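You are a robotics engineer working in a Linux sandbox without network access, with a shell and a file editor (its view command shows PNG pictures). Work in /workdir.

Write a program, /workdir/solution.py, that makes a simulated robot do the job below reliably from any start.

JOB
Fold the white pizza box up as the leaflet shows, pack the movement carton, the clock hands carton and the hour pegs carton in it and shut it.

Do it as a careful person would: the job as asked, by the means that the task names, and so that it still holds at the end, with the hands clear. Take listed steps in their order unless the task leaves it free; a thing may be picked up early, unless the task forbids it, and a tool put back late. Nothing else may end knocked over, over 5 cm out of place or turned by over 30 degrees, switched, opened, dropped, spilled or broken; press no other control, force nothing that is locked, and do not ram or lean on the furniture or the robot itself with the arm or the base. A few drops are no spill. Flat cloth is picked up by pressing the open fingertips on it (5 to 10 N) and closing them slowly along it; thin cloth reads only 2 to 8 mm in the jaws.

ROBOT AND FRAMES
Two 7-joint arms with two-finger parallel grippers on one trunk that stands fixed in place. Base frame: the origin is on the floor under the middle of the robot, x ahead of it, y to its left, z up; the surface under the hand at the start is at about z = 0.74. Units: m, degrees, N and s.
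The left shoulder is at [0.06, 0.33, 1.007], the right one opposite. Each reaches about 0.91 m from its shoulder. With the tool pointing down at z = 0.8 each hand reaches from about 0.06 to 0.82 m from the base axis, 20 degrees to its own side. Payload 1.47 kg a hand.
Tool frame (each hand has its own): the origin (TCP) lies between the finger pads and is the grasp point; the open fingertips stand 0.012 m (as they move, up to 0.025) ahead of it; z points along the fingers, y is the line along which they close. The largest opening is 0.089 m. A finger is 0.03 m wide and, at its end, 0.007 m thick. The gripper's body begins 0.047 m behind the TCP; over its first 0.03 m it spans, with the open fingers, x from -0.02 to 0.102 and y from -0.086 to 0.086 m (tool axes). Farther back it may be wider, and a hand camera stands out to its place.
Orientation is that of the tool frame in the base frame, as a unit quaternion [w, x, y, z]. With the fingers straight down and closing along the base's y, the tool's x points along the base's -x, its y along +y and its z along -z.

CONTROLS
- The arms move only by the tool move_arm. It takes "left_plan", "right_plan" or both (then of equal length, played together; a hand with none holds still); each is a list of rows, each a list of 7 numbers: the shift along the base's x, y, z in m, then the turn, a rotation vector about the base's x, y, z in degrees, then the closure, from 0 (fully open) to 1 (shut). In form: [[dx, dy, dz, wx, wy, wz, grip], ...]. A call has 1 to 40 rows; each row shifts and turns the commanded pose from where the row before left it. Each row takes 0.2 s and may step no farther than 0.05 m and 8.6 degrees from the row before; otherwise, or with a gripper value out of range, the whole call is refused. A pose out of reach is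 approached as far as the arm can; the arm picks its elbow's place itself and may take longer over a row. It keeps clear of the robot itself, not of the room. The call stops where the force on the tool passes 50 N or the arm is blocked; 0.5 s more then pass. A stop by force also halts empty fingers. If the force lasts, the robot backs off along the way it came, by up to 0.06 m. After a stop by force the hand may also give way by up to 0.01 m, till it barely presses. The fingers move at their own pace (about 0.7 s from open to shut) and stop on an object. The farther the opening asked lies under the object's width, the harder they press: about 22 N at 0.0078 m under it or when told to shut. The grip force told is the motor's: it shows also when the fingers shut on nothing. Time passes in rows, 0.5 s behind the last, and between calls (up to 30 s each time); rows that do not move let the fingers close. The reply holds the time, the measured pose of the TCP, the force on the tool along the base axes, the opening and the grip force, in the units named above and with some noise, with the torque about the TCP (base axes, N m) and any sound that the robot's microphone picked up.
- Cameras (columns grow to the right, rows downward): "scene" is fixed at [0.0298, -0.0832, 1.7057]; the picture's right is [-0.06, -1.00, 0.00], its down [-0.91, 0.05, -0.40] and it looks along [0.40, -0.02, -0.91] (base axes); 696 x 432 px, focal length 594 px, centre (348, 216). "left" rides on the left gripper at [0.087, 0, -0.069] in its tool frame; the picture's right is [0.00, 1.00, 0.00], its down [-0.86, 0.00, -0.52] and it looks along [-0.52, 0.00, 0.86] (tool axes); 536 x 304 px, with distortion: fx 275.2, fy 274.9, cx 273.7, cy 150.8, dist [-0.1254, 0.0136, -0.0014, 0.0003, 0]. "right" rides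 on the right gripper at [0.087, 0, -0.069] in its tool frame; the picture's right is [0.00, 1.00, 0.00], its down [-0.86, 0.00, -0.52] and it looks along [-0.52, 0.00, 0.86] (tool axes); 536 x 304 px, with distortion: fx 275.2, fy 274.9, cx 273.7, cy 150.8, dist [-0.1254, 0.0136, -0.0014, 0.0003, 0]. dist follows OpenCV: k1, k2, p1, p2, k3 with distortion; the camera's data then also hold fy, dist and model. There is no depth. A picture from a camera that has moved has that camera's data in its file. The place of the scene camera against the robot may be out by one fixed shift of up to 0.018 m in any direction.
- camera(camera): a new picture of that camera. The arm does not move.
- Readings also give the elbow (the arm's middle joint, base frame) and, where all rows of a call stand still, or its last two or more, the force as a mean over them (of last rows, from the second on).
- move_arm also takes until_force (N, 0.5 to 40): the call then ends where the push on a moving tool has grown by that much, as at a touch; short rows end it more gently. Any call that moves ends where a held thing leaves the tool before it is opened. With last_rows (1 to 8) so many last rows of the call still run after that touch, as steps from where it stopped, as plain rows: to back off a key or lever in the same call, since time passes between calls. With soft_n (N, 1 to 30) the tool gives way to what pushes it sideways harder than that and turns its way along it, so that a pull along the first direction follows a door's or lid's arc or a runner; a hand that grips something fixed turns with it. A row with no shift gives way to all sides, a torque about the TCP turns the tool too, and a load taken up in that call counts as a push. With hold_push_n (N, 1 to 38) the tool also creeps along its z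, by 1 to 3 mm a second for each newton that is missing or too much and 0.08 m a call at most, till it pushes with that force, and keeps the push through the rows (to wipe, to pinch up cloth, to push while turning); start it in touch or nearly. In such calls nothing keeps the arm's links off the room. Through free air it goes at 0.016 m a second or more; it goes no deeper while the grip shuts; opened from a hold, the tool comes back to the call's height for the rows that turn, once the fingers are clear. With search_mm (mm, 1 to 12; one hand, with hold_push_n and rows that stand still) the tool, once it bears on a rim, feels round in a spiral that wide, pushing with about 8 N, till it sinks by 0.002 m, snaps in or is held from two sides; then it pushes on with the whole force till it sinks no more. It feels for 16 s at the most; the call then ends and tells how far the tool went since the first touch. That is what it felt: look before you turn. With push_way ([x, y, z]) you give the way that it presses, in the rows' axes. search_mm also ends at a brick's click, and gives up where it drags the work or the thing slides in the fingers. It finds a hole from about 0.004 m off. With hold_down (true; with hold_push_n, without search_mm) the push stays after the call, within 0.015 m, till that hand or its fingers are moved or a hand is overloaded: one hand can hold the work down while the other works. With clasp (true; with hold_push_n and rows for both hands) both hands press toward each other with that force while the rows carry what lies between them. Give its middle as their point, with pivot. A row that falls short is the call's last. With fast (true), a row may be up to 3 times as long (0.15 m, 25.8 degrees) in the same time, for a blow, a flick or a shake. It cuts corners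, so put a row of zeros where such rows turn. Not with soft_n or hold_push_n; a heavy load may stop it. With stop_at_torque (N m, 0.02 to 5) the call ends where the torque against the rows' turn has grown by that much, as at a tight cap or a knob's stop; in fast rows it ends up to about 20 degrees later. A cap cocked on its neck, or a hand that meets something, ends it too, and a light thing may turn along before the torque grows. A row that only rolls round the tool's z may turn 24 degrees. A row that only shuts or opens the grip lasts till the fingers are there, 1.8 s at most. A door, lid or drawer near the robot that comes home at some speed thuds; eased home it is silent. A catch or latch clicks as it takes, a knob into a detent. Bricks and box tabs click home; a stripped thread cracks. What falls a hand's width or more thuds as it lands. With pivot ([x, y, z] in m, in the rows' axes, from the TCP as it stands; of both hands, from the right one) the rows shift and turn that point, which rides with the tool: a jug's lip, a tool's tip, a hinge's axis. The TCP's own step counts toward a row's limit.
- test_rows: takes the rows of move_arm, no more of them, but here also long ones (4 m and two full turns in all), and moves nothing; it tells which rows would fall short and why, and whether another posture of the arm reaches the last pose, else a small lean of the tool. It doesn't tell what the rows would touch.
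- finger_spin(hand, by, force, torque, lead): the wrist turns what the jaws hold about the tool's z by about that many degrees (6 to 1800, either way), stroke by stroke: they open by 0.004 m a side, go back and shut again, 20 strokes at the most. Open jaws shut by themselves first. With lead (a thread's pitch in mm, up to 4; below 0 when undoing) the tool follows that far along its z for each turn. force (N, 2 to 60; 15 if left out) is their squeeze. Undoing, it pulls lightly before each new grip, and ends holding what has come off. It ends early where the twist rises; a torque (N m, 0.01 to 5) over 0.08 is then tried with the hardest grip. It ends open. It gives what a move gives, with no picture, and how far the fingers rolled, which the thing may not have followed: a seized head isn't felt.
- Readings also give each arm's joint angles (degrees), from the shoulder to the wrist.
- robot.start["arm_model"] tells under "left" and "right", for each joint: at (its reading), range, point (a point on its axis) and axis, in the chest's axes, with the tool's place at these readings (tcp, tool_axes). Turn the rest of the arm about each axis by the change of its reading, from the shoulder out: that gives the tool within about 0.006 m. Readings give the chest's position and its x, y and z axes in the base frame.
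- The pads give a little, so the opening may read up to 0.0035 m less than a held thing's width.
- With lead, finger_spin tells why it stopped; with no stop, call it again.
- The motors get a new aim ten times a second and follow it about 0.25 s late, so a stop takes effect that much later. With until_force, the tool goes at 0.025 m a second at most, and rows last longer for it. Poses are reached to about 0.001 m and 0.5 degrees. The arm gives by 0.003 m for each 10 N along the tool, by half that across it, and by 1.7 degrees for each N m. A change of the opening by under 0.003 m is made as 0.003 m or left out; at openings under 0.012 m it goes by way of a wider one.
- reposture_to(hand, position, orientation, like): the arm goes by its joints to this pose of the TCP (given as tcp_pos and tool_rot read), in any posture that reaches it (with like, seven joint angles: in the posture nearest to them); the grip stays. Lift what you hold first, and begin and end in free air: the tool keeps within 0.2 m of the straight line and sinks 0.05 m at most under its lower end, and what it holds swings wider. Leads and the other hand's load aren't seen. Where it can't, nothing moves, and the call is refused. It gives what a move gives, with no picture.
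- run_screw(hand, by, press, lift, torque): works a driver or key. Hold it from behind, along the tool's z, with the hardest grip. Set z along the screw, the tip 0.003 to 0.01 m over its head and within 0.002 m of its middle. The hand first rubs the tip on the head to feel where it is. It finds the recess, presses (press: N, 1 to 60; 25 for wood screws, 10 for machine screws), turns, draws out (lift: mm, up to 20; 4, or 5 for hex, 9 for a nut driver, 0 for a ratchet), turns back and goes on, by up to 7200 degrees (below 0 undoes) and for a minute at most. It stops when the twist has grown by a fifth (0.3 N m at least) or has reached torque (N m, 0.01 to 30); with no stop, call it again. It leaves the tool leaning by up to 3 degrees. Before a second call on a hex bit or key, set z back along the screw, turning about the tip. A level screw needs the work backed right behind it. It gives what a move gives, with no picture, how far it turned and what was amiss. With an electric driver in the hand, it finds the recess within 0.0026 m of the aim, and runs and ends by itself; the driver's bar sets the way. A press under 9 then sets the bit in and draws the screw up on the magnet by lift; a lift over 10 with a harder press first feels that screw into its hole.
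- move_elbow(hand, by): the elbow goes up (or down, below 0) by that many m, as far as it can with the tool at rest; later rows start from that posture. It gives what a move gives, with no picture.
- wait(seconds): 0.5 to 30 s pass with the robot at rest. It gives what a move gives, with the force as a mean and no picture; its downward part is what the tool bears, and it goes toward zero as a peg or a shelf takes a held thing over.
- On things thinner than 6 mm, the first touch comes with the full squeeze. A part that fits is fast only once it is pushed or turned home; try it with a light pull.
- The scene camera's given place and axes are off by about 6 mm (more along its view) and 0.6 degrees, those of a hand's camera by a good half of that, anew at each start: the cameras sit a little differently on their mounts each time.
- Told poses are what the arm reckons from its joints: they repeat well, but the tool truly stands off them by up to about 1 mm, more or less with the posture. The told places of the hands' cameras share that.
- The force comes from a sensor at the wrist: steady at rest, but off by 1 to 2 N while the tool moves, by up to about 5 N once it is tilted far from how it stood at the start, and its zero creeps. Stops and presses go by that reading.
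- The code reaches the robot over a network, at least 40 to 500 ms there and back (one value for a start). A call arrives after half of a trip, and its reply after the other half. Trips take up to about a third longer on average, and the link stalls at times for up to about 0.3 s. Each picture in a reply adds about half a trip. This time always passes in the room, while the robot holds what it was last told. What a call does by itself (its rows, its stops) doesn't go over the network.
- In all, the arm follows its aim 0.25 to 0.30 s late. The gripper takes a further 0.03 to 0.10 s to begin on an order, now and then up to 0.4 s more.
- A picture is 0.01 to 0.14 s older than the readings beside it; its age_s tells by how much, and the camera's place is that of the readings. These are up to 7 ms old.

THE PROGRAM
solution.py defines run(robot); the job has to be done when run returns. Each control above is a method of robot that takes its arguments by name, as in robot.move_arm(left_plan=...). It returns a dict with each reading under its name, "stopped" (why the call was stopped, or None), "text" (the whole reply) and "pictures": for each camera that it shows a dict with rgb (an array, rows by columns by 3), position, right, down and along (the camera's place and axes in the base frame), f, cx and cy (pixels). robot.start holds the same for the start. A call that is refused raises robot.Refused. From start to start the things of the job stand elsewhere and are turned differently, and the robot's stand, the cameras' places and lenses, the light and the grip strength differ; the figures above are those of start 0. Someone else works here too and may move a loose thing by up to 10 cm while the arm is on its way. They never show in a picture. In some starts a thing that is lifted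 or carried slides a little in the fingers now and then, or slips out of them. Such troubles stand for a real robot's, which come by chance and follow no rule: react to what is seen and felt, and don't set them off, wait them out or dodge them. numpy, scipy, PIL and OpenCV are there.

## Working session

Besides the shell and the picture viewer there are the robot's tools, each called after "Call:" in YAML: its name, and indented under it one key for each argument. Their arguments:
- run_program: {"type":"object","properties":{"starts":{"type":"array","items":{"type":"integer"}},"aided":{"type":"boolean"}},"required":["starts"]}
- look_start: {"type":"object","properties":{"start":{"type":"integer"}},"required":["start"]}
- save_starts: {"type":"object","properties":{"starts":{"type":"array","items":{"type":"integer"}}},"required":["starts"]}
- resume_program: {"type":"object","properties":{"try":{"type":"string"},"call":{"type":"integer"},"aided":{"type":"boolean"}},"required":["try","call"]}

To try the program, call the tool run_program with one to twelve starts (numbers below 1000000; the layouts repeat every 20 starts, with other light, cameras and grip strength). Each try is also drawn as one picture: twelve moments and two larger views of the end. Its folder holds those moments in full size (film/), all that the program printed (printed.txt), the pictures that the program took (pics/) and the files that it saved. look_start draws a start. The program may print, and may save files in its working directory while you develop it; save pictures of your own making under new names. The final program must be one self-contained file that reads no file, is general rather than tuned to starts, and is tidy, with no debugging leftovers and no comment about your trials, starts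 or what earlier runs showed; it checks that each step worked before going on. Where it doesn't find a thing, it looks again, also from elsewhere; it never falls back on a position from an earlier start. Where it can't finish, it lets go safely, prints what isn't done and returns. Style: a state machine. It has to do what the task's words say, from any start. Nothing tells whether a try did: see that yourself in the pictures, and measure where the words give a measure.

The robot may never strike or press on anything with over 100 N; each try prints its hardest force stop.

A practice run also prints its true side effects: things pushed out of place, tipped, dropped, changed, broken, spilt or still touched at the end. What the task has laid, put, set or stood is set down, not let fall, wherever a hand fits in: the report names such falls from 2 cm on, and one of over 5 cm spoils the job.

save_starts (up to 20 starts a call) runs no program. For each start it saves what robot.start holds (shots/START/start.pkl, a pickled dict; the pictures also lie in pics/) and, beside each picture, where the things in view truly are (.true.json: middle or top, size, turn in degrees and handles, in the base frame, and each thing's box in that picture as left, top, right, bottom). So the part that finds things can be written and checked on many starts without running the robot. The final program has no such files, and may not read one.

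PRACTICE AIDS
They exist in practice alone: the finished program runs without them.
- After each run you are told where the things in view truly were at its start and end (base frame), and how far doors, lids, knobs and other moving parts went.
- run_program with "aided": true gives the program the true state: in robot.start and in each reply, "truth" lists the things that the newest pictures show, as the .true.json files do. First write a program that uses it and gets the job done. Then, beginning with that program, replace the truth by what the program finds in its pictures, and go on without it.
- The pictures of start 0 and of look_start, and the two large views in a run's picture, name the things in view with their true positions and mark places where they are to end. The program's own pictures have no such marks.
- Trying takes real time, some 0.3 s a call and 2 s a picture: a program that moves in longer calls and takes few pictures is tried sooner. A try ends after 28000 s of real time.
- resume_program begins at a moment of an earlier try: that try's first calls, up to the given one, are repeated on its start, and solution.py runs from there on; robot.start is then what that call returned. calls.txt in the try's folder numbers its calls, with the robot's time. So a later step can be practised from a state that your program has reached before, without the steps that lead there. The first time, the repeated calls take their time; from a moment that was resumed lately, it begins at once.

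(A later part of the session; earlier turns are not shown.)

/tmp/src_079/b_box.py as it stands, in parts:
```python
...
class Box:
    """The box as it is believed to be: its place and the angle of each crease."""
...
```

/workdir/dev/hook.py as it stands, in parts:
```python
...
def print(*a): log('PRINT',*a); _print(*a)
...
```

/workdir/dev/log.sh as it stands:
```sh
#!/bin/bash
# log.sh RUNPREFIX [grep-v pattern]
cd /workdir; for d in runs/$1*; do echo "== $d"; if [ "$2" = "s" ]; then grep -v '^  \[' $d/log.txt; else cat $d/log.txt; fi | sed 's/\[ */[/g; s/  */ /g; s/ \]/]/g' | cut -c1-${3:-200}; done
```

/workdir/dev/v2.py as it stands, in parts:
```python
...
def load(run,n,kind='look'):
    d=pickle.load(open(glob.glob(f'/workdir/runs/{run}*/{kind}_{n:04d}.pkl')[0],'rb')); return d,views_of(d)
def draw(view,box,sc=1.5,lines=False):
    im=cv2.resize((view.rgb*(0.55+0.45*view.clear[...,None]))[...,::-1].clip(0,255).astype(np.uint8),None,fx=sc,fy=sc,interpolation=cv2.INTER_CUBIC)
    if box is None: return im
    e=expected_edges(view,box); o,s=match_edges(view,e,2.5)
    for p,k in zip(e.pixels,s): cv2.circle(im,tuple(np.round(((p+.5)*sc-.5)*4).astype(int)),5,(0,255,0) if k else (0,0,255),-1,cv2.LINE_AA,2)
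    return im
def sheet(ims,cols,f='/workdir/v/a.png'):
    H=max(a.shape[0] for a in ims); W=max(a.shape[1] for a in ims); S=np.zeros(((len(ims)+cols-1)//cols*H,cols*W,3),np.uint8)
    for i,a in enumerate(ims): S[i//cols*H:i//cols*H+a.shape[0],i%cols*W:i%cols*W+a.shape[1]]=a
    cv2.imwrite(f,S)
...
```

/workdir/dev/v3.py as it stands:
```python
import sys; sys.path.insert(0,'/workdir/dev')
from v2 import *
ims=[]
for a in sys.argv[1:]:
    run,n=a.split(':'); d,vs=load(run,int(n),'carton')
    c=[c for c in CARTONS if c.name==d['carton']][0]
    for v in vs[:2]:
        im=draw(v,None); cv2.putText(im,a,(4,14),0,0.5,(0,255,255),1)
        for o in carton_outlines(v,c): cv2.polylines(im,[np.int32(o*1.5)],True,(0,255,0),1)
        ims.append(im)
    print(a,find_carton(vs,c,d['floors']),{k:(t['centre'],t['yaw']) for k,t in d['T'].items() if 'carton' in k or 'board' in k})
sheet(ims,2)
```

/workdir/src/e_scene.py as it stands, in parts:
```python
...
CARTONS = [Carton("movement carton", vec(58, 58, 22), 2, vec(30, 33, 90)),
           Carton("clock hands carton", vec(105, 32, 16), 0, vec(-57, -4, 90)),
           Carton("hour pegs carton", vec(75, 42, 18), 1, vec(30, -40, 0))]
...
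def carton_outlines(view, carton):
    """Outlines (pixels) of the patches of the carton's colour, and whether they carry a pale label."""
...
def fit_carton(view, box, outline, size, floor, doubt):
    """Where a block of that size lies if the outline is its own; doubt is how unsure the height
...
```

```bash
cd /workdir; grep -h "elbow off" runs/080*/log.txt | awk '{print $NF}' | sort -n | uniq -c | tr '\n' ' '; echo; dev/log.sh 080_start41 x 150 | sed -n '/STATE 11/,/STATE 12/p' | grep -v 'CARTON.* \(clock\|hour\)' | head -24;  dev/log.sh 080_start44 x 150 | sed -n '/STATE 11/,/STATE 12/p' | grep -v 'CARTON.* \(clock\|hour\)' | head -22; dev/log.sh 080_start42 s 150 | grep -E 'PLAN|SURVEY' | head -8; dev/log.sh 080_start49 s 150 | grep -E 'PLAN|SURVEY|STATE'|head -20;  dev/log.sh 080_start47 s 150 | head
```

```text
     61 1 
STATE 11 pack the first carton try 1 call 28 t 46 05:19:48
 PLAN margin 24 box [459.9 -156.1 -1.5] work left cam-90 lean0@-180 [30. 33. 6.] hold - 0.0s
 LOOK 31 seen 1.00 moved [-0.1 -0.6 -0.1] err 0.3 0.8 -0.06 
 CARTON 33 movem [408. 161. 77.] floor 11 h 22 misfit 0.7 true [408. 162. 23.] -103.0 0
 CARTON 33 movem [408. 161. 77.] floor 11 h 22 misfit 0.7 true [408. 162. 23.] -103.0 0
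 [34] 63 take_carton l[-60.1 316.4 60.5] F[-0.1 -0.2 0.] w74
 [35] 67 take_carton l[-59.6 316. 11.6] F[0.4 0.3 0.6] w74 STOP touch
 CARTON 36 movem None true [408. 162. 23.] -103.0 0
PRINT pack the first carton: the movement carton is not in view
 [37] 69 retreat l[-59.7 315.9 125.5] F[-0.1 -0.2 -0.4] w74
FAILED pack the first carton
STATE 11 pack the first carton try 2 call 37 t 69 05:20:10
 [39] 78 raise_elbow left elbow off 30 left hand out of reach, approached as far as the arm can=row 1
 LOOK 50 seen 0.99 moved [0.1 0.3 0.] err 0.3 0.9 0.02 
 CARTON 50 movem [408. 161. 169.] floor 13 h 22 misfit 0.7 true [408. 162. 23.] -103.0 0
 PLAN margin 24 box [459.8 -156.5 -1.5] work right cam90 lean0@-180 [30. 33. 6.] hold - 0.0s
 LOOK 53 seen 0.77 moved [-0.7 0.3 0.1] err -0.3 1.4 0.09 
 CARTON 55 movem [408. 163. 167.] floor 12 h 22 misfit 0.6 true [408. 162. 23.] -103.0 0
 CARTON 55 movem [408. 163. 167.] floor 12 h 22 misfit 0.6 true [408. 162. 23.] -103.0 0
 [56] 108 take_carton r[-58.5 318.1 61.6] F[0.2 0.2 0.4] w74
 [57] 111 take_carton r[-58.5 318.4 12.] F[0.1 0. 0.8] w74 STOP touch
 CARTON 58 movem [408. 163. 167.] floor 11 h 22 misfit 0.5 true [408. 162. 23.] -103.0 0
 [59] 113 take_carton r[-58.9 317.8 15.] F[0.1 0.1 0.1] w57
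 [60] 116 carry r[30.2 32.8 68.2] F[0.2 0. -0.5] w57
STATE 11 pack the first carton try 1 call 28 t 46 05:19:21
 PLAN margin 24 box [416. -169.8 -7.3] work left cam-90 lean0@-180 [30. 33. 6.] hold - 0.0s
 [31] 56 raise_elbow left elbow off 27 left hand out of reach, approached as far as the arm can=row 1
 LOOK 32 seen 1.00 moved [-0.1 0. -0.1] err -0.2 -0.1 -0.03 
 CARTON 34 movem [553. 99. 82.] floor 11 h 22 misfit 0.6 true [553. 101. 23.] 83.0 0
 CARTON 34 movem [553. 99. 82.] floor 11 h 22 misfit 0.6 true [553. 101. 23.] 83.0 0
 [35] 64 take_carton l[101.8 283.8 60.4] F[0.1 0.3 0.5] w74
 [36] 67 take_carton l[102.1 284. 11.9] F[0.2 0.4 0.8] w74 STOP touch
 CARTON 37 movem [553. 99. 82.] floor 12 h 22 misfit 0.9 true [553. 101. 23.] 83.0 0
 [38] 69 take_carton l[101.2 283.9 14.6] F[0.5 0.4 0.3] w58
 [39] 71 carry l[86.5 233.1 68.6] F[0. 0.4 -0.1] w55 STOP stopped in row 7 (left hand): the held thing left the tool; the commanded pose is now the me
PRINT pack the first carton: stopped in row 7 (left hand): the held thing left the tool; the commanded pose is now the measured one
 [40] 72 retreat l[86.8 233. 125.2] F[-0. 0.2 0.4] w55
FAILED pack the first carton
STATE 11 pack the first carton try 2 call 40 t 72 05:19:46
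 [46] 88 raise_elbow left elbow off 60 left hand out of reach, approached as far as the arm can=row 1
 [51] 92 raise_elbow left elbow off 61 left hand out of reach, approached as far as the arm can=row 1
 LOOK 54 seen 0.99 moved [-0.1 -0.2 0.2] err -0.2 -0.2 0.15 
 CARTON 54 movem [543. 74. 64.] floor 10 h 22 misfit 0.5 true [542. 74. 23.] 62.0 0
 PLAN margin 24 box [415.8 -169.9 -7.2] work left cam-90 lean0@-180 [30. 33. 6.] hold - 0.0s
 LOOK 57 seen 1.00 moved [0.1 0.1 -0.1] err -0.2 -0.2 -0.02 
 CARTON 59 movem [541. 72. 62.] floor 10 h 22 misfit 0.7 true [542. 74. 23.] 62.0 0
 SURVEY [492. -260.9 2.] err 0.1 0.5 0.12 edge 294.0 leaflet [688. -292. 0.] [-2. 1.8 -1.5 -0.1 0. 0.2 -0.6 -0.8] [1.8 -2.9 -4.7 0. 0. 0.4 0.6 0.8]
 PLAN margin 24 box [492. -260.9 2.] work right cam90 lean0@-180 [30. 33. 6.] hold - 0.0s
 PLAN margin 24 box [492.3 -260.6 2.2] -> [434. -260. 0.] work left cam-90 lean0@-180 [-57. -4. 6.] hold - 0.4s
 PLAN margin 24 box [446.6 -258.2 1.7] work left cam-90 lean0@-180 [-57. -4. 6.] hold - 0.0s
 PLAN margin -28 box [448.5 -259.6 1.4] -> [404. -260. 0.] work left cam0 lean0@-180 [30. -40. 6.] hold - 0.3s
 PLAN margin -28 box [448.5 -259.6 1.4] -> [404. -260. 0.] work left cam0 lean0@-180 [30. -40. 6.] hold - 0.4s
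 PLAN margin -28 box [448.5 -259.6 1.4] -> [404. -260. 0.] work left cam0 lean0@-180 [30. -40. 6.] hold - 0.3s
 PLAN margin -28 box [448.5 -259.6 1.4] -> [404. -260. 0.] work left cam0 lean0@-180 [30. -40. 6.] hold - 0.3s
STATE 0 find the things try 1 call 0 t 0 05:18:29
 SURVEY [545.4 -246.1 -28.3] err -0.3 1.3 0.04 edge 342.0 leaflet [756. -268. 6.] [0.9 2.4 3.3 0.6 0.3 0.2 -0. -0.7] [1.8 -1.2 2.7 0.1 -0. -0. 0. 0.7]
STATE 11 pack the first carton try 1 call 28 t 47 05:19:22
 PLAN margin 24 box [545.4 -246.1 -28.3] -> [482. -200. -8.] work left cam90 lean0@-180 [30. 33. 6.] hold - 0.4s
 PLAN margin 24 box [513. -210.9 -21.1] -> [482. -200. -8.] work left cam90 lean0@-180 [30. 33. 6.] hold - 0.4s
 PLAN margin 24 box [503.9 -207.7 -20.] -> [482. -200. -8.] work left cam90 lean0@-180 [30. 33. 6.] hold - 0.4s
 PLAN margin 24 box [499.6 -204.8 -18.9] -> [482. -200. -8.] work left cam90 lean0@-180 [30. 33. 6.] hold - 0.4s
STATE 11 pack the first carton try 2 call 69 t 111 05:20:39
 PLAN margin 24 box [499.2 -203.9 -18.8] -> [482. -200. -8.] work left cam90 lean0@-180 [30. 33. 6.] hold - 0.4s
 PLAN margin 24 box [499.7 -199.3 -18.8] -> [482. -200. -8.] work left cam90 lean0@-180 [30. 33. 6.] hold - 0.4s
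 PLAN margin 9 box [499.9 -195. -18.7] work left cam90 lean0@-180 [30. 33. 6.] hold - 0.0s
STATE 12 pack the second carton try 1 call 106 t 168 05:21:46
 PLAN margin 24 box [499.5 -204.3 -18.3] work left cam90 lean0@-180 [-57. -4. 6.] hold - 0.0s
STATE 13 pack the third carton try 1 call 122 t 190 05:22:10
 PLAN margin -5 box [500.1 -204. -18.4] -> [452. -200. -8.] work left cam0 lean0@-180 [30. -40. 6.] hold - 0.4s
STATE 13 pack the third carton try 2 call 133 t 210 05:22:29
 PLAN margin -5 box [497.9 -202.4 -18.6] -> [452. -200. -8.] work left cam0 lean0@-180 [30. -40. 6.] hold - 0.5s
STATE 13 pack the third carton try 3 call 141 t 221 05:22:45
 PLAN margin -5 box [497.7 -202.4 -18.6] -> [452. -200. -8.] work left cam0 lean0@-180 [30. -40. 6.] hold - 0.4s
STATE 13 pack the third carton try 4 call 149 t 232 05:23:00
== runs/080_start47
STATE 0 find the things try 1 call 0 t 0 05:18:57
PRINT find the things: the leaflet is not in view
FAILED find the things
STATE 0 find the things try 2 call 13 t 16 05:19:17
PRINT find the things: the leaflet is not in view
FAILED find the things
STATE 0 find the things try 3 call 27 t 37 05:19:39
PRINT find the things: the leaflet is not in view
FAILED find the things
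```

```bash
cd /workdir; export OMP_NUM_THREADS=1; ls runs/080_start47 runs/080_start47/pics | head -40 | tr '\n' ' '; sed -i 's/carton_outlines(v,c): cv2/carton_outlines(v,c): o=o[0]; cv2/; s/find_carton(vs,c,d\[.floors.\])/find_carton(vs,Box(*d["box"]),c,*d["floors"])/' dev/v3.py; python3 - <<'E'
import sys; sys.path.insert(0,'/workdir/dev')
from v2 import *
fs=sorted(glob.glob('/workdir/runs/080_start47/pics/*.png')); print(len(fs),fs[:9])
ims=[cv2.imread(f) for f in fs if 'scene' not in f][2:8]
d,vs=load('080_start41',36,'carton'); im=draw(vs[0],None,1)
for o,l in carton_outlines(vs[0],CARTONS[0]):
    cv2.polylines(im,[np.int32(o)],True,(0,255,0),1); print(l,fit_carton(vs[0],Box(*d['box']),o,CARTONS[0].size,*d['floors']))
ims.append(im); ims.append(cv2.resize(cv2.imread(sorted(glob.glob('/workdir/runs/080_start49/film/*'))[5]),(536,304)))
sheet(ims,3)
E
```

```text
runs/080_start47: calls.txt film film.png log.txt pics printed.txt solution.py  runs/080_start47/pics: 000_left.json 000_left.png 000_right.json 000_right.png 000_scene.json 000_scene.png 005_left.json 005_left.png 006_right.json 006_right.png 010_left.json 010_left.png 011_right.json 011_right.png 015_left.json 015_left.png 016_right.json 016_right.png 020_left.json 020_left.png 021_right.json 021_right.png 026_left.json 026_left.png 027_right.json 027_right.png 032_left.json 032_left.png 033_right.json 033_right.png 39 ['/workdir/runs/080_start47/pics/000_left.png', '/workdir/runs/080_start47/pics/000_right.png', '/workdir/runs/080_start47/pics/000_scene.png', '/workdir/runs/080_start47/pics/005_left.png', '/workdir/runs/080_start47/pics/006_right.png', '/workdir/runs/080_start47/pics/010_left.png', '/workdir/runs/080_start47/pics/011_right.png', '/workdir/runs/080_start47/pics/015_left.png', '/workdir/runs/080_start47/pics/016_right.png']
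True Sighting(place=array([408.4, 161.3,  76.5]), floor=np.float64(10.931086815494572), size=array([58., 58., 22.]), misfit=np.float64(3.736925876314088))
```

View /workdir/v/a.png

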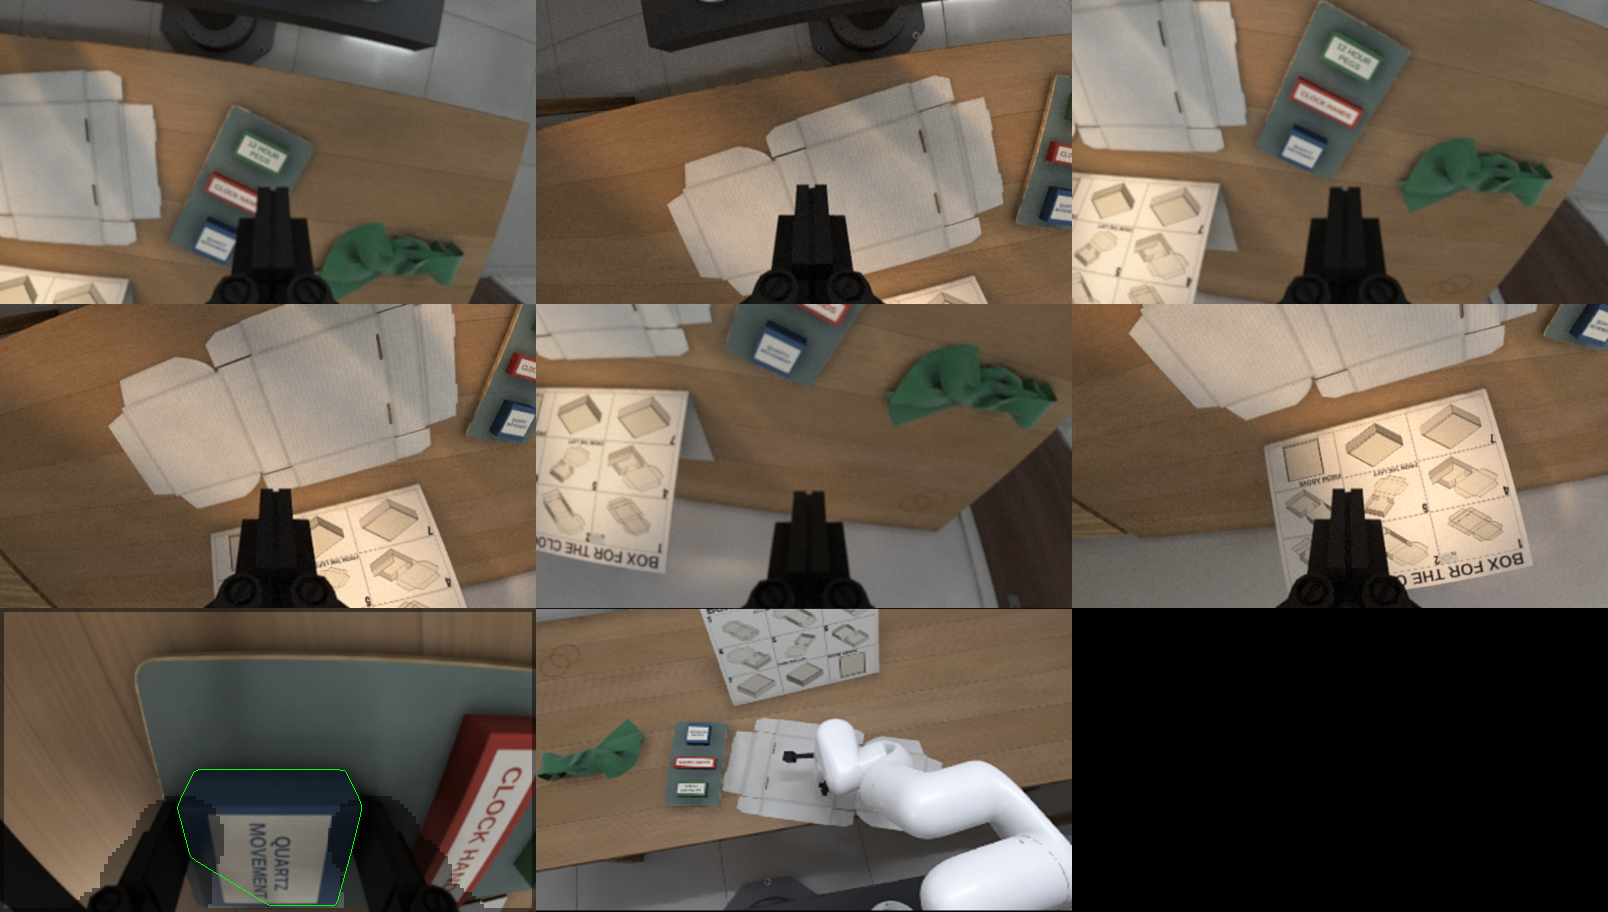

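Call:
save_starts:
  starts: [100,101,102,103,104,105,106,107,108,109,110,111,112,113,114,115,116,117,118,119]

```text
shots/100: start.pkl, pics/000_scene.true.json, pics/000_right.true.json, pics/000_left.true.json
shots/101: start.pkl, pics/000_scene.true.json, pics/000_right.true.json, pics/000_left.true.json
shots/102: start.pkl, pics/000_scene.true.json, pics/000_right.true.json, pics/000_left.true.json
shots/103: start.pkl, pics/000_scene.true.json, pics/000_right.true.json, pics/000_left.true.json
shots/104: start.pkl, pics/000_scene.true.json, pics/000_right.true.json, pics/000_left.true.json
shots/105: start.pkl, pics/000_scene.true.json, pics/000_right.true.json, pics/000_left.true.json
shots/106: start.pkl, pics/000_scene.true.json, pics/000_right.true.json, pics/000_left.true.json
shots/107: start.pkl, pics/000_scene.true.json, pics/000_right.true.json, pics/000_left.true.json
shots/108: start.pkl, pics/000_scene.true.json, pics/000_right.true.json, pics/000_left.true.json
shots/109: start.pkl, pics/000_scene.true.json, pics/000_right.true.json, pics/000_left.true.json
shots/110: start.pkl, pics/000_scene.true.json, pics/000_right.true.json, pics/000_left.true.json
shots/111: start.pkl, pics/000_scene.true.json, pics/000_right.true.json, pics/000_left.true.json
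shots/112: start.pkl, pics/000_scene.true.json, pics/000_right.true.json, pics/000_left.true.json
shots/113: start.pkl, pics/000_scene.true.json, pics/000_right.true.json, pics/000_left.true.json
shots/114: start.pkl, pics/000_scene.true.json, pics/000_right.true.json, pics/000_left.true.json
shots/115: start.pkl, pics/000_scene.true.json, pics/000_right.true.json, pics/000_left.true.json
shots/116: start.pkl, pics/000_scene.true.json, pics/000_right.true.json, pics/000_left.true.json
shots/117: start.pkl, pics/000_scene.true.json, pics/000_right.true.json, pics/000_left.true.json
shots/118: start.pkl, pics/000_scene.true.json, pics/000_right.true.json, pics/000_left.true.json
shots/119: start.pkl, pics/000_scene.true.json, pics/000_right.true.json, pics/000_left.true.json
```

Call:
save_starts:
  starts: [120,121,122,123,124,125,126,127,128,129,130,131,132,133,134,135,136,26,47,139]

```text
shots/120: start.pkl, pics/000_scene.true.json, pics/000_right.true.json, pics/000_left.true.json
shots/121: start.pkl, pics/000_scene.true.json, pics/000_right.true.json, pics/000_left.true.json
shots/122: start.pkl, pics/000_scene.true.json, pics/000_right.true.json, pics/000_left.true.json
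shots/123: start.pkl, pics/000_scene.true.json, pics/000_right.true.json, pics/000_left.true.json
shots/124: start.pkl, pics/000_scene.true.json, pics/000_right.true.json, pics/000_left.true.json
shots/125: start.pkl, pics/000_scene.true.json, pics/000_right.true.json, pics/000_left.true.json
shots/126: start.pkl, pics/000_scene.true.json, pics/000_right.true.json, pics/000_left.true.json
shots/127: start.pkl, pics/000_scene.true.json, pics/000_right.true.json, pics/000_left.true.json
shots/128: start.pkl, pics/000_scene.true.json, pics/000_right.true.json, pics/000_left.true.json
shots/129: start.pkl, pics/000_scene.true.json, pics/000_right.true.json, pics/000_left.true.json
shots/130: start.pkl, pics/000_scene.true.json, pics/000_right.true.json, pics/000_left.true.json
shots/131: start.pkl, pics/000_scene.true.json, pics/000_right.true.json, pics/000_left.true.json
shots/132: start.pkl, pics/000_scene.true.json, pics/000_right.true.json, pics/000_left.true.json
shots/133: start.pkl, pics/000_scene.true.json, pics/000_right.true.json, pics/000_left.true.json
shots/134: start.pkl, pics/000_scene.true.json, pics/000_right.true.json, pics/000_left.true.json
shots/135: start.pkl, pics/000_scene.true.json, pics/000_right.true.json, pics/000_left.true.json
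shots/136: start.pkl, pics/000_scene.true.json, pics/000_right.true.json, pics/000_left.true.json
shots/26: start.pkl, pics/000_scene.true.json, pics/000_right.true.json, pics/000_left.true.json
shots/47: start.pkl, pics/000_scene.true.json, pics/000_right.true.json, pics/000_left.true.json
shots/139: start.pkl, pics/000_scene.true.json, pics/000_right.true.json, pics/000_left.true.json
```

```bash
cd /workdir; ls; wc -l src/*.py; ls dev; ls runs | tail -30; cat dev/build.py
```

```text
dev
pics
runs
shots
solution.py
src
start0
v
  119 src/a_geometry.py
  117 src/b_box.py
   54 src/c_arm.py
  218 src/d_vision.py
  165 src/e_scene.py
  183 src/f_hand.py
  170 src/g_plan.py
  334 src/h_folds.py
  565 src/i_job.py
 1925 total
base.py
build.py
bundle.py
comp.py
e1.py
e2.py
e3.py
e4.py
ed.py
edges.json
elbow.py
evalcarton.py
evalread.py
geo0.py
hook.py
last.sh
lib.py
log.sh
mk.sh
mock.py
ops.py
plan.py
poses.json
rect.py
relook.py
sheet.py
top.py
v1.py
v2.py
v3.py
x_a.py
x_gap.py
x_go.py
x_lid.py
x_scoop.py
069_start7
070_start0
071_start0
071_start11
071_start7
072_start7
073_start7
074_start7
075_start7
076_start7
077_start7
078_start7
079_start20
079_start22
079_start24
079_start25
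079_start26
079_start29
079_start31
079_start34
080_start40
080_start41
080_start42
080_start43
080_start44
080_start45
080_start46
080_start47
080_start48
080_start49
#!/usr/bin/env python3
# build.py final | build.py [truth=1] [last=N] [tries=N] [resume=RUN:INDEX] [extra=file]
import sys,glob,pickle,base64,zlib
src=''.join(open(f).read().rstrip()+'\n\n\n' for f in sorted(glob.glob('/workdir/src/*.py'))).rstrip()+'\n'
if sys.argv[1:]!=['final']:
    opt={k:v for k,v in (a.split('=') for a in sys.argv[1:])}
    extra=opt.pop('extra',None)
    if 'resume' in opt:
        run,i=opt.pop('resume').split(':'); d=glob.glob(f'/workdir/runs/{run}*')[0]
        s=pickle.load(open(f'{d}/state_{int(i):02d}.pkl','rb')); s.pop('start')
        print('resume',d.split('/')[-1],'call',s['call'],'time',s['time'],[l for l in open(d+'/calls.txt') if l.split()[0]==str(s['call'])])
        opt=dict(call=s['call'])|{k:int(v) for k,v in opt.items()}|dict(state=base64.b64encode(zlib.compress(pickle.dumps(s))).decode())
    else: opt={k:int(v) for k,v in opt.items()}
    src+=f'\nOPT={opt!r}\n'+open('/workdir/dev/hook.py').read()+(open(extra).read() if extra else '')
compile(src,'solution.py','exec'); open('/workdir/solution.py','w').write(src)
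```

```bash
cd /workdir; cat src/a_geometry.py src/b_box.py src/c_arm.py
```

```text
"""Fold the pizza box as its leaflet shows, pack the three cartons in it and shut it.

Lengths are in mm, angles in degrees, forces in N. World axes are the robot's base axes with
z = 0 on the table. Box axes start under the middle of the box's base: x points to the far
side, y to the front wall. A place is (x, y, yaw) on the table.
"""
import itertools
import math
import re
from collections import namedtuple

import cv2
import numpy as np
from scipy.optimize import least_squares
from scipy.spatial.transform import Rotation

X, Y, Z = np.eye(3)
TABLE = np.array([0.0, 0.0, 740.0])
FULL_OPENING = 88.8


class Trouble(Exception):
    """A step did not go as meant; the hands back off and look again."""


# ---------------------------------------------------------------- geometry

def vec(*values):
    return np.array(values, float)


def unit(a):
    return a / (np.linalg.norm(a, axis=-1, keepdims=True) + 1e-12)


def dot(a, b):
    return np.sum(a * b, axis=-1)


def cos(angle):
    return math.cos(math.radians(angle))


def sin(angle):
    return math.sin(math.radians(angle))


def wrap(angle, period=360):
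    return (angle + period / 2) % period - period / 2


def heading(angle):
    return vec(cos(angle), sin(angle), 0)


def ramp(x, xs, ys):
    return float(np.interp(x, xs, ys))


def turn(axis, angle):
    """Rotation matrix about a unit axis."""
    k = np.array([[0, -axis[2], axis[1]], [axis[2], 0, -axis[0]], [-axis[1], axis[0], 0]])
    return np.eye(3) + sin(angle) * k + (1 - cos(angle)) * k @ k


def turn_by(rotation_vector):
    return turn(unit(rotation_vector), np.linalg.norm(rotation_vector))


def turn_of(matrix):
    return Rotation.from_matrix(matrix).as_rotvec(degrees=True)


def to_world(place, points):
    return points @ turn(Z, place[2]).T + vec(place[0], place[1], 0)


def to_local(place, points):
    return (points - vec(place[0], place[1], 0)) @ turn(Z, place[2])


def finger_reach(opening):
    """How far the fingertips stand ahead of the TCP: the fingers swing on 55 mm links."""
    return np.sqrt(55 ** 2 - (opening / 2 - 9) ** 2) - 29.9


def tool_axes(camera, toward=X, lean=0):
    """Fingers down with the camera on the given side, then the wrist leant toward a side."""
    upright = np.column_stack([camera, np.cross(-Z, camera), -Z])
    return turn(np.cross(Z, toward), lean) @ upright


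class Pose(namedtuple("Pose", "tcp axes opening")):
    """Where a hand is aimed, and how wide its fingers are asked to be."""

    @classmethod
    def of_tip(cls, at, axes, opening, point=(0, 0, 0)):
        """The pose that puts a point of the fingertips' plane (tool axes) at a spot."""
        return cls(vec(*at) - axes @ (vec(*point) + Z * finger_reach(opening)), axes, opening)

    def tip(self, point=(0, 0, 0)):
        return self.tcp + self.axes @ (vec(*point) + Z * finger_reach(self.opening))

    def shifted(self, by):
        return self._replace(tcp=self.tcp + by)

    def opened(self, opening):
        return self._replace(opening=opening)

    def turned(self, rotation, point):
        return Pose.of_tip(self.tip(point), rotation @ self.axes, self.opening, point)

    def in_world(self, place):
        return Pose(to_world(place, self.tcp), turn(Z, place[2]) @ self.axes, self.opening)

    def in_local(self, place):
        return Pose(to_local(place, self.tcp), turn(Z, -place[2]) @ self.axes, self.opening)


# ---------------------------------------------------------------- the box's shape

HALF_CARD = 1.5
Panel = namedtuple("Panel", "parent hinge out outline cuts")


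def make_panels():
    """Panels of the flat blank, parents first. An outline is convex; its first edge is the
    hinge, and cuts lists the edges that are cut rather than creased."""
    panels = {}

    def add(name, parent, out, outline, cuts):
        points = np.array([(x, y, HALF_CARD) for x, y in outline])
        panels[name] = Panel(parent, (points[0] + points[1]) / 2, out, points, cuts)

    def strip(y0, half0, y1, half1):
        return [(-half0, y0), (half0, y0), (half1, y1), (-half1, y1)]

    add("base", None, Y, strip(-91.6, 96.5, 91.5, 96.5), ())
    add("front wall", "base", Y, strip(91.5, 96.5, 140.5, 96.5), (1, 3))
    add("wall top", "front wall", Y, strip(140.5, 94.3, 147.6, 94.3), ())
    add("inner wall", "wall top", Y, strip(147.6, 93.8, 192.8, 91), (1, 2, 3))
    add("back wall", "base", -Y, strip(-91.6, 96.5, -140.7, 96.5), (1, 3))
    add("lid", "back wall", -Y, strip(-140.7, 92, -314, 92), ())
    add("flap", "lid", -Y, strip(-314, 86, -354, 75), (1, 2, 3))
    for side, s in (("far", 1), ("near", -1)):
        def mirrored(*outline):
            return [(s * x, y) for x, y in outline]
        add(f"{side} side", "base", s * X,
            mirrored((96.5, -88), (96.5, 88), (145.5, 88), (145.5, -88)), (2,))
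        add(f"{side} front ear", f"{side} side", Y,
            mirrored((99, 88), (143.4, 88), (143.4, 129), (134, 146.7), (99, 146.7)), (1, 2, 3, 4))
        add(f"{side} back ear", f"{side} side", -Y,
            mirrored((99, -88), (143.4, -88), (143.4, -129), (134, -146.7), (99, -146.7)),
            (1, 2, 3, 4))
        add(f"{side} wing", "lid", s * X,
            mirrored((92, -148), (92, -307), (131.4, -292), (131.4, -191), (120, -170), (107, -155)),
            (1, 2, 3, 4, 5))
    return panels


PANELS = make_panels()
NAMES = list(PANELS)


def outline_tables():
    """Each panel's edges as half planes, and evenly spread sample points along them."""
    most = max(len(panel.outline) for panel in PANELS.values())
    normals, limits = np.zeros((len(NAMES), most, 3)), np.full((len(NAMES), most), 1e6)
    samples = []
    for i, panel in enumerate(PANELS.values()):
        for k, (a, b) in enumerate(zip(panel.outline, np.roll(panel.outline, -1, 0))):
            out = unit(np.cross(b - a, Z))
            out *= np.sign(out @ (a - panel.outline.mean(0)))
            normals[i, k], limits[i, k] = out, out @ a
            count = int(np.linalg.norm(b - a) / 6)
            samples += [(i, a + (b - a) * j / count, out, k in panel.cuts) for j in range(1, count)]
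    panels, points, outs, cuts = map(np.array, zip(*samples))
    tabs = (points[:, 1] > 192) & (abs(abs(points[:, 0]) - 53) < 17)
    return normals, limits, panels, points + np.outer(tabs, 3.2 * Y), outs, cuts


EDGE_NORMALS, EDGE_LIMITS, SAMPLE_PANEL, SAMPLE_POINT, SAMPLE_OUT, SAMPLE_CUT = outline_tables()


class Box:
    """The box as it is believed to be: its place and the angle of each crease."""

    def __init__(self, place, angles=None):
        self.place = vec(*place)
        self.angles = dict.fromkeys(NAMES[1:], 0.0) | (angles or {})

    def but(self, angles=(), place=None):
        return Box(self.place if place is None else place, self.angles | dict(angles))

    def frames(self):
        """Per panel, the turn and shift that take flat blank coordinates to the world."""
        frames = {"base": (turn(Z, self.place[2]), vec(*self.place[:2], 0))}
        for name, angle in self.angles.items():
            panel = PANELS[name]
            axes, origin = frames[panel.parent]
            fold = turn(np.cross(panel.out, Z), angle)
            frames[name] = (axes @ fold, origin + axes @ (panel.hinge - fold @ panel.hinge))
        return tuple(map(np.array, zip(*frames.values())))

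    def points(self, panels=SAMPLE_PANEL, flat=SAMPLE_POINT):
        axes, origins = self.frames()
        return np.einsum("nij,nj->ni", axes[panels], flat) + origins[panels]

    def differs_from(self, other):
        gaps = np.linalg.norm(self.points() - other.points(), axis=1)
        return np.sum(gaps > 12) > 5

    def outlines(self):
        return [panel.outline @ axes.T + origin
                for panel, axes, origin in zip(PANELS.values(), *self.frames())]

    def hits(self, eye, targets, grow=0.0):
        """For each ray and panel, how far beyond its target the ray meets the panel (or inf)."""
        axes, origins = self.frames()
        start = np.einsum("pji,pj->pi", axes, eye - origins)[:, None]
        ways = unit(targets - eye) @ axes
        far = (HALF_CARD - start[..., 2]) / (ways[..., 2] + 1e-9)
        spots = start + far[..., None] * ways
        inside = (spots @ EDGE_NORMALS.transpose(0, 2, 1) < EDGE_LIMITS[:, None] + grow).all(-1)
        return np.where(inside & (far > 0), far - np.linalg.norm(targets - eye, axis=1), np.inf).T

    def distance(self, points):
        """Roughly how far each point is from the nearest panel that stands up."""
        axes, origins = self.frames()
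        standing = [outline[:, 2].max() > 12 for outline in self.outlines()]
        flat = (points.reshape(1, -1, 3) - origins[:, None]) @ axes
        beside = (flat @ EDGE_NORMALS.transpose(0, 2, 1) - EDGE_LIMITS[:, None]).max(-1).clip(0)
        gaps = np.hypot(beside, flat[..., 2] - HALF_CARD)[standing]
        return gaps.min(0, initial=1e3).reshape(points.shape[:-1])


# ---------------------------------------------------------------- the arms' shape and reach

UPPER_ARM, FOREARM, FOREARM_BEND = 297.7, 351.1, 12.75
WRIST_BACK, WRIST_ASIDE = 247, 76
HAND_BALLS = np.array([(0, 28, -92, 38), (0, -28, -92, 38), (0, 0, -135, 44), (0, 0, -185, 44),
                       (0, 0, -235, 48), (90, 0, -80, 30), (55, 0, -120, 24)], float)
FINGER_BALLS = np.array([(4, -8, 17), (6, -30, 18), (10, -52, 18), (28, -74, 20)], float)
RADII = np.concatenate([FINGER_BALLS[:, 2], FINGER_BALLS[:, 2], HAND_BALLS[:, 3],
                        [45, 54, 46, 46, 48, 52, 56, 62]])
FINGERS, CAMERA_BALL, HAND = 8, 13, 15


def arm_posture(shoulder, tcp, axes, most_roll=145):
    """Wrist and elbow of an arm with its elbow up, the roll of its last joint, and the mm by
    which the arm is from being stretched, folded up or bent too far at the wrist."""
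    along = axes[..., 2]
    back = tcp - WRIST_BACK * along
    across = unit(np.cross(Z, back - shoulder))
    aside = unit(np.cross(across, along))
    wrist = back + WRIST_ASIDE * aside
    span = np.linalg.norm(wrist - shoulder, axis=-1)
    way = unit(wrist - shoulder)
    ahead = np.clip((span ** 2 + UPPER_ARM ** 2 - FOREARM ** 2) / (2 * span), -UPPER_ARM, UPPER_ARM)
    up = unit(Z - way * way[..., 2:])
    elbow = shoulder + way * ahead[..., None] + up * np.sqrt(UPPER_ARM ** 2 - ahead ** 2)[..., None]
    forearm = unit(wrist - elbow)
    bend = np.degrees(np.arctan2(-dot(forearm, aside), dot(forearm, along))) + FOREARM_BEND
    roll = np.degrees(np.arctan2(-dot(aside, axes[..., 1]), -dot(aside, axes[..., 0])))
    slack = np.minimum.reduce([UPPER_ARM + FOREARM - 8 - span, span - 160, 2 * (most_roll - abs(roll)),
                               2 * (bend + 25), np.linalg.norm((wrist - shoulder)[..., :2], axis=-1) - 140])
    return wrist, elbow, roll, slack


def arm_balls(tcp, axes, opening, wrist, elbow):
    """Centres of the balls (see RADII) that stand for fingers, hand, camera, wrist and forearm."""
    opening = np.asarray(opening, float)[..., None]
    aside, ahead = opening / 2 + FINGER_BALLS[:, 0], finger_reach(opening) + FINGER_BALLS[:, 1]
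    fingers = [np.stack([0 * aside, s * aside, ahead], -1) for s in (1, -1)]
    hand = np.broadcast_to(HAND_BALLS[:, :3], opening.shape[:-1] + (len(HAND_BALLS), 3))
    local = np.concatenate([*fingers, hand], -2)
    motor = wrist + 50 * unit(np.cross(axes[..., 2], wrist - tcp))
    shares = np.linspace(0, 1, len(RADII) - HAND - 1)[:, None]
    forearm = wrist[..., None, :] * (1 - shares) + elbow[..., None, :] * shares
    return np.concatenate([tcp[..., None, :] + local @ np.swapaxes(axes, -1, -2), motor[..., None, :], forearm], -2)


def arm_gap(balls, others):
    """Least gap between two arms, for every pairing of their postures."""
    a, b = balls.reshape(-1, 3), others.reshape(-1, 3)
    squares = dot(a, a)[:, None] + dot(b, b) - 2 * a @ b.T
    gaps = np.sqrt(squares.clip(0)).reshape(-1, len(RADII), len(b) // len(RADII), len(RADII))
    return (gaps - RADII[:, None, None] - RADII).min((1, 3))
```

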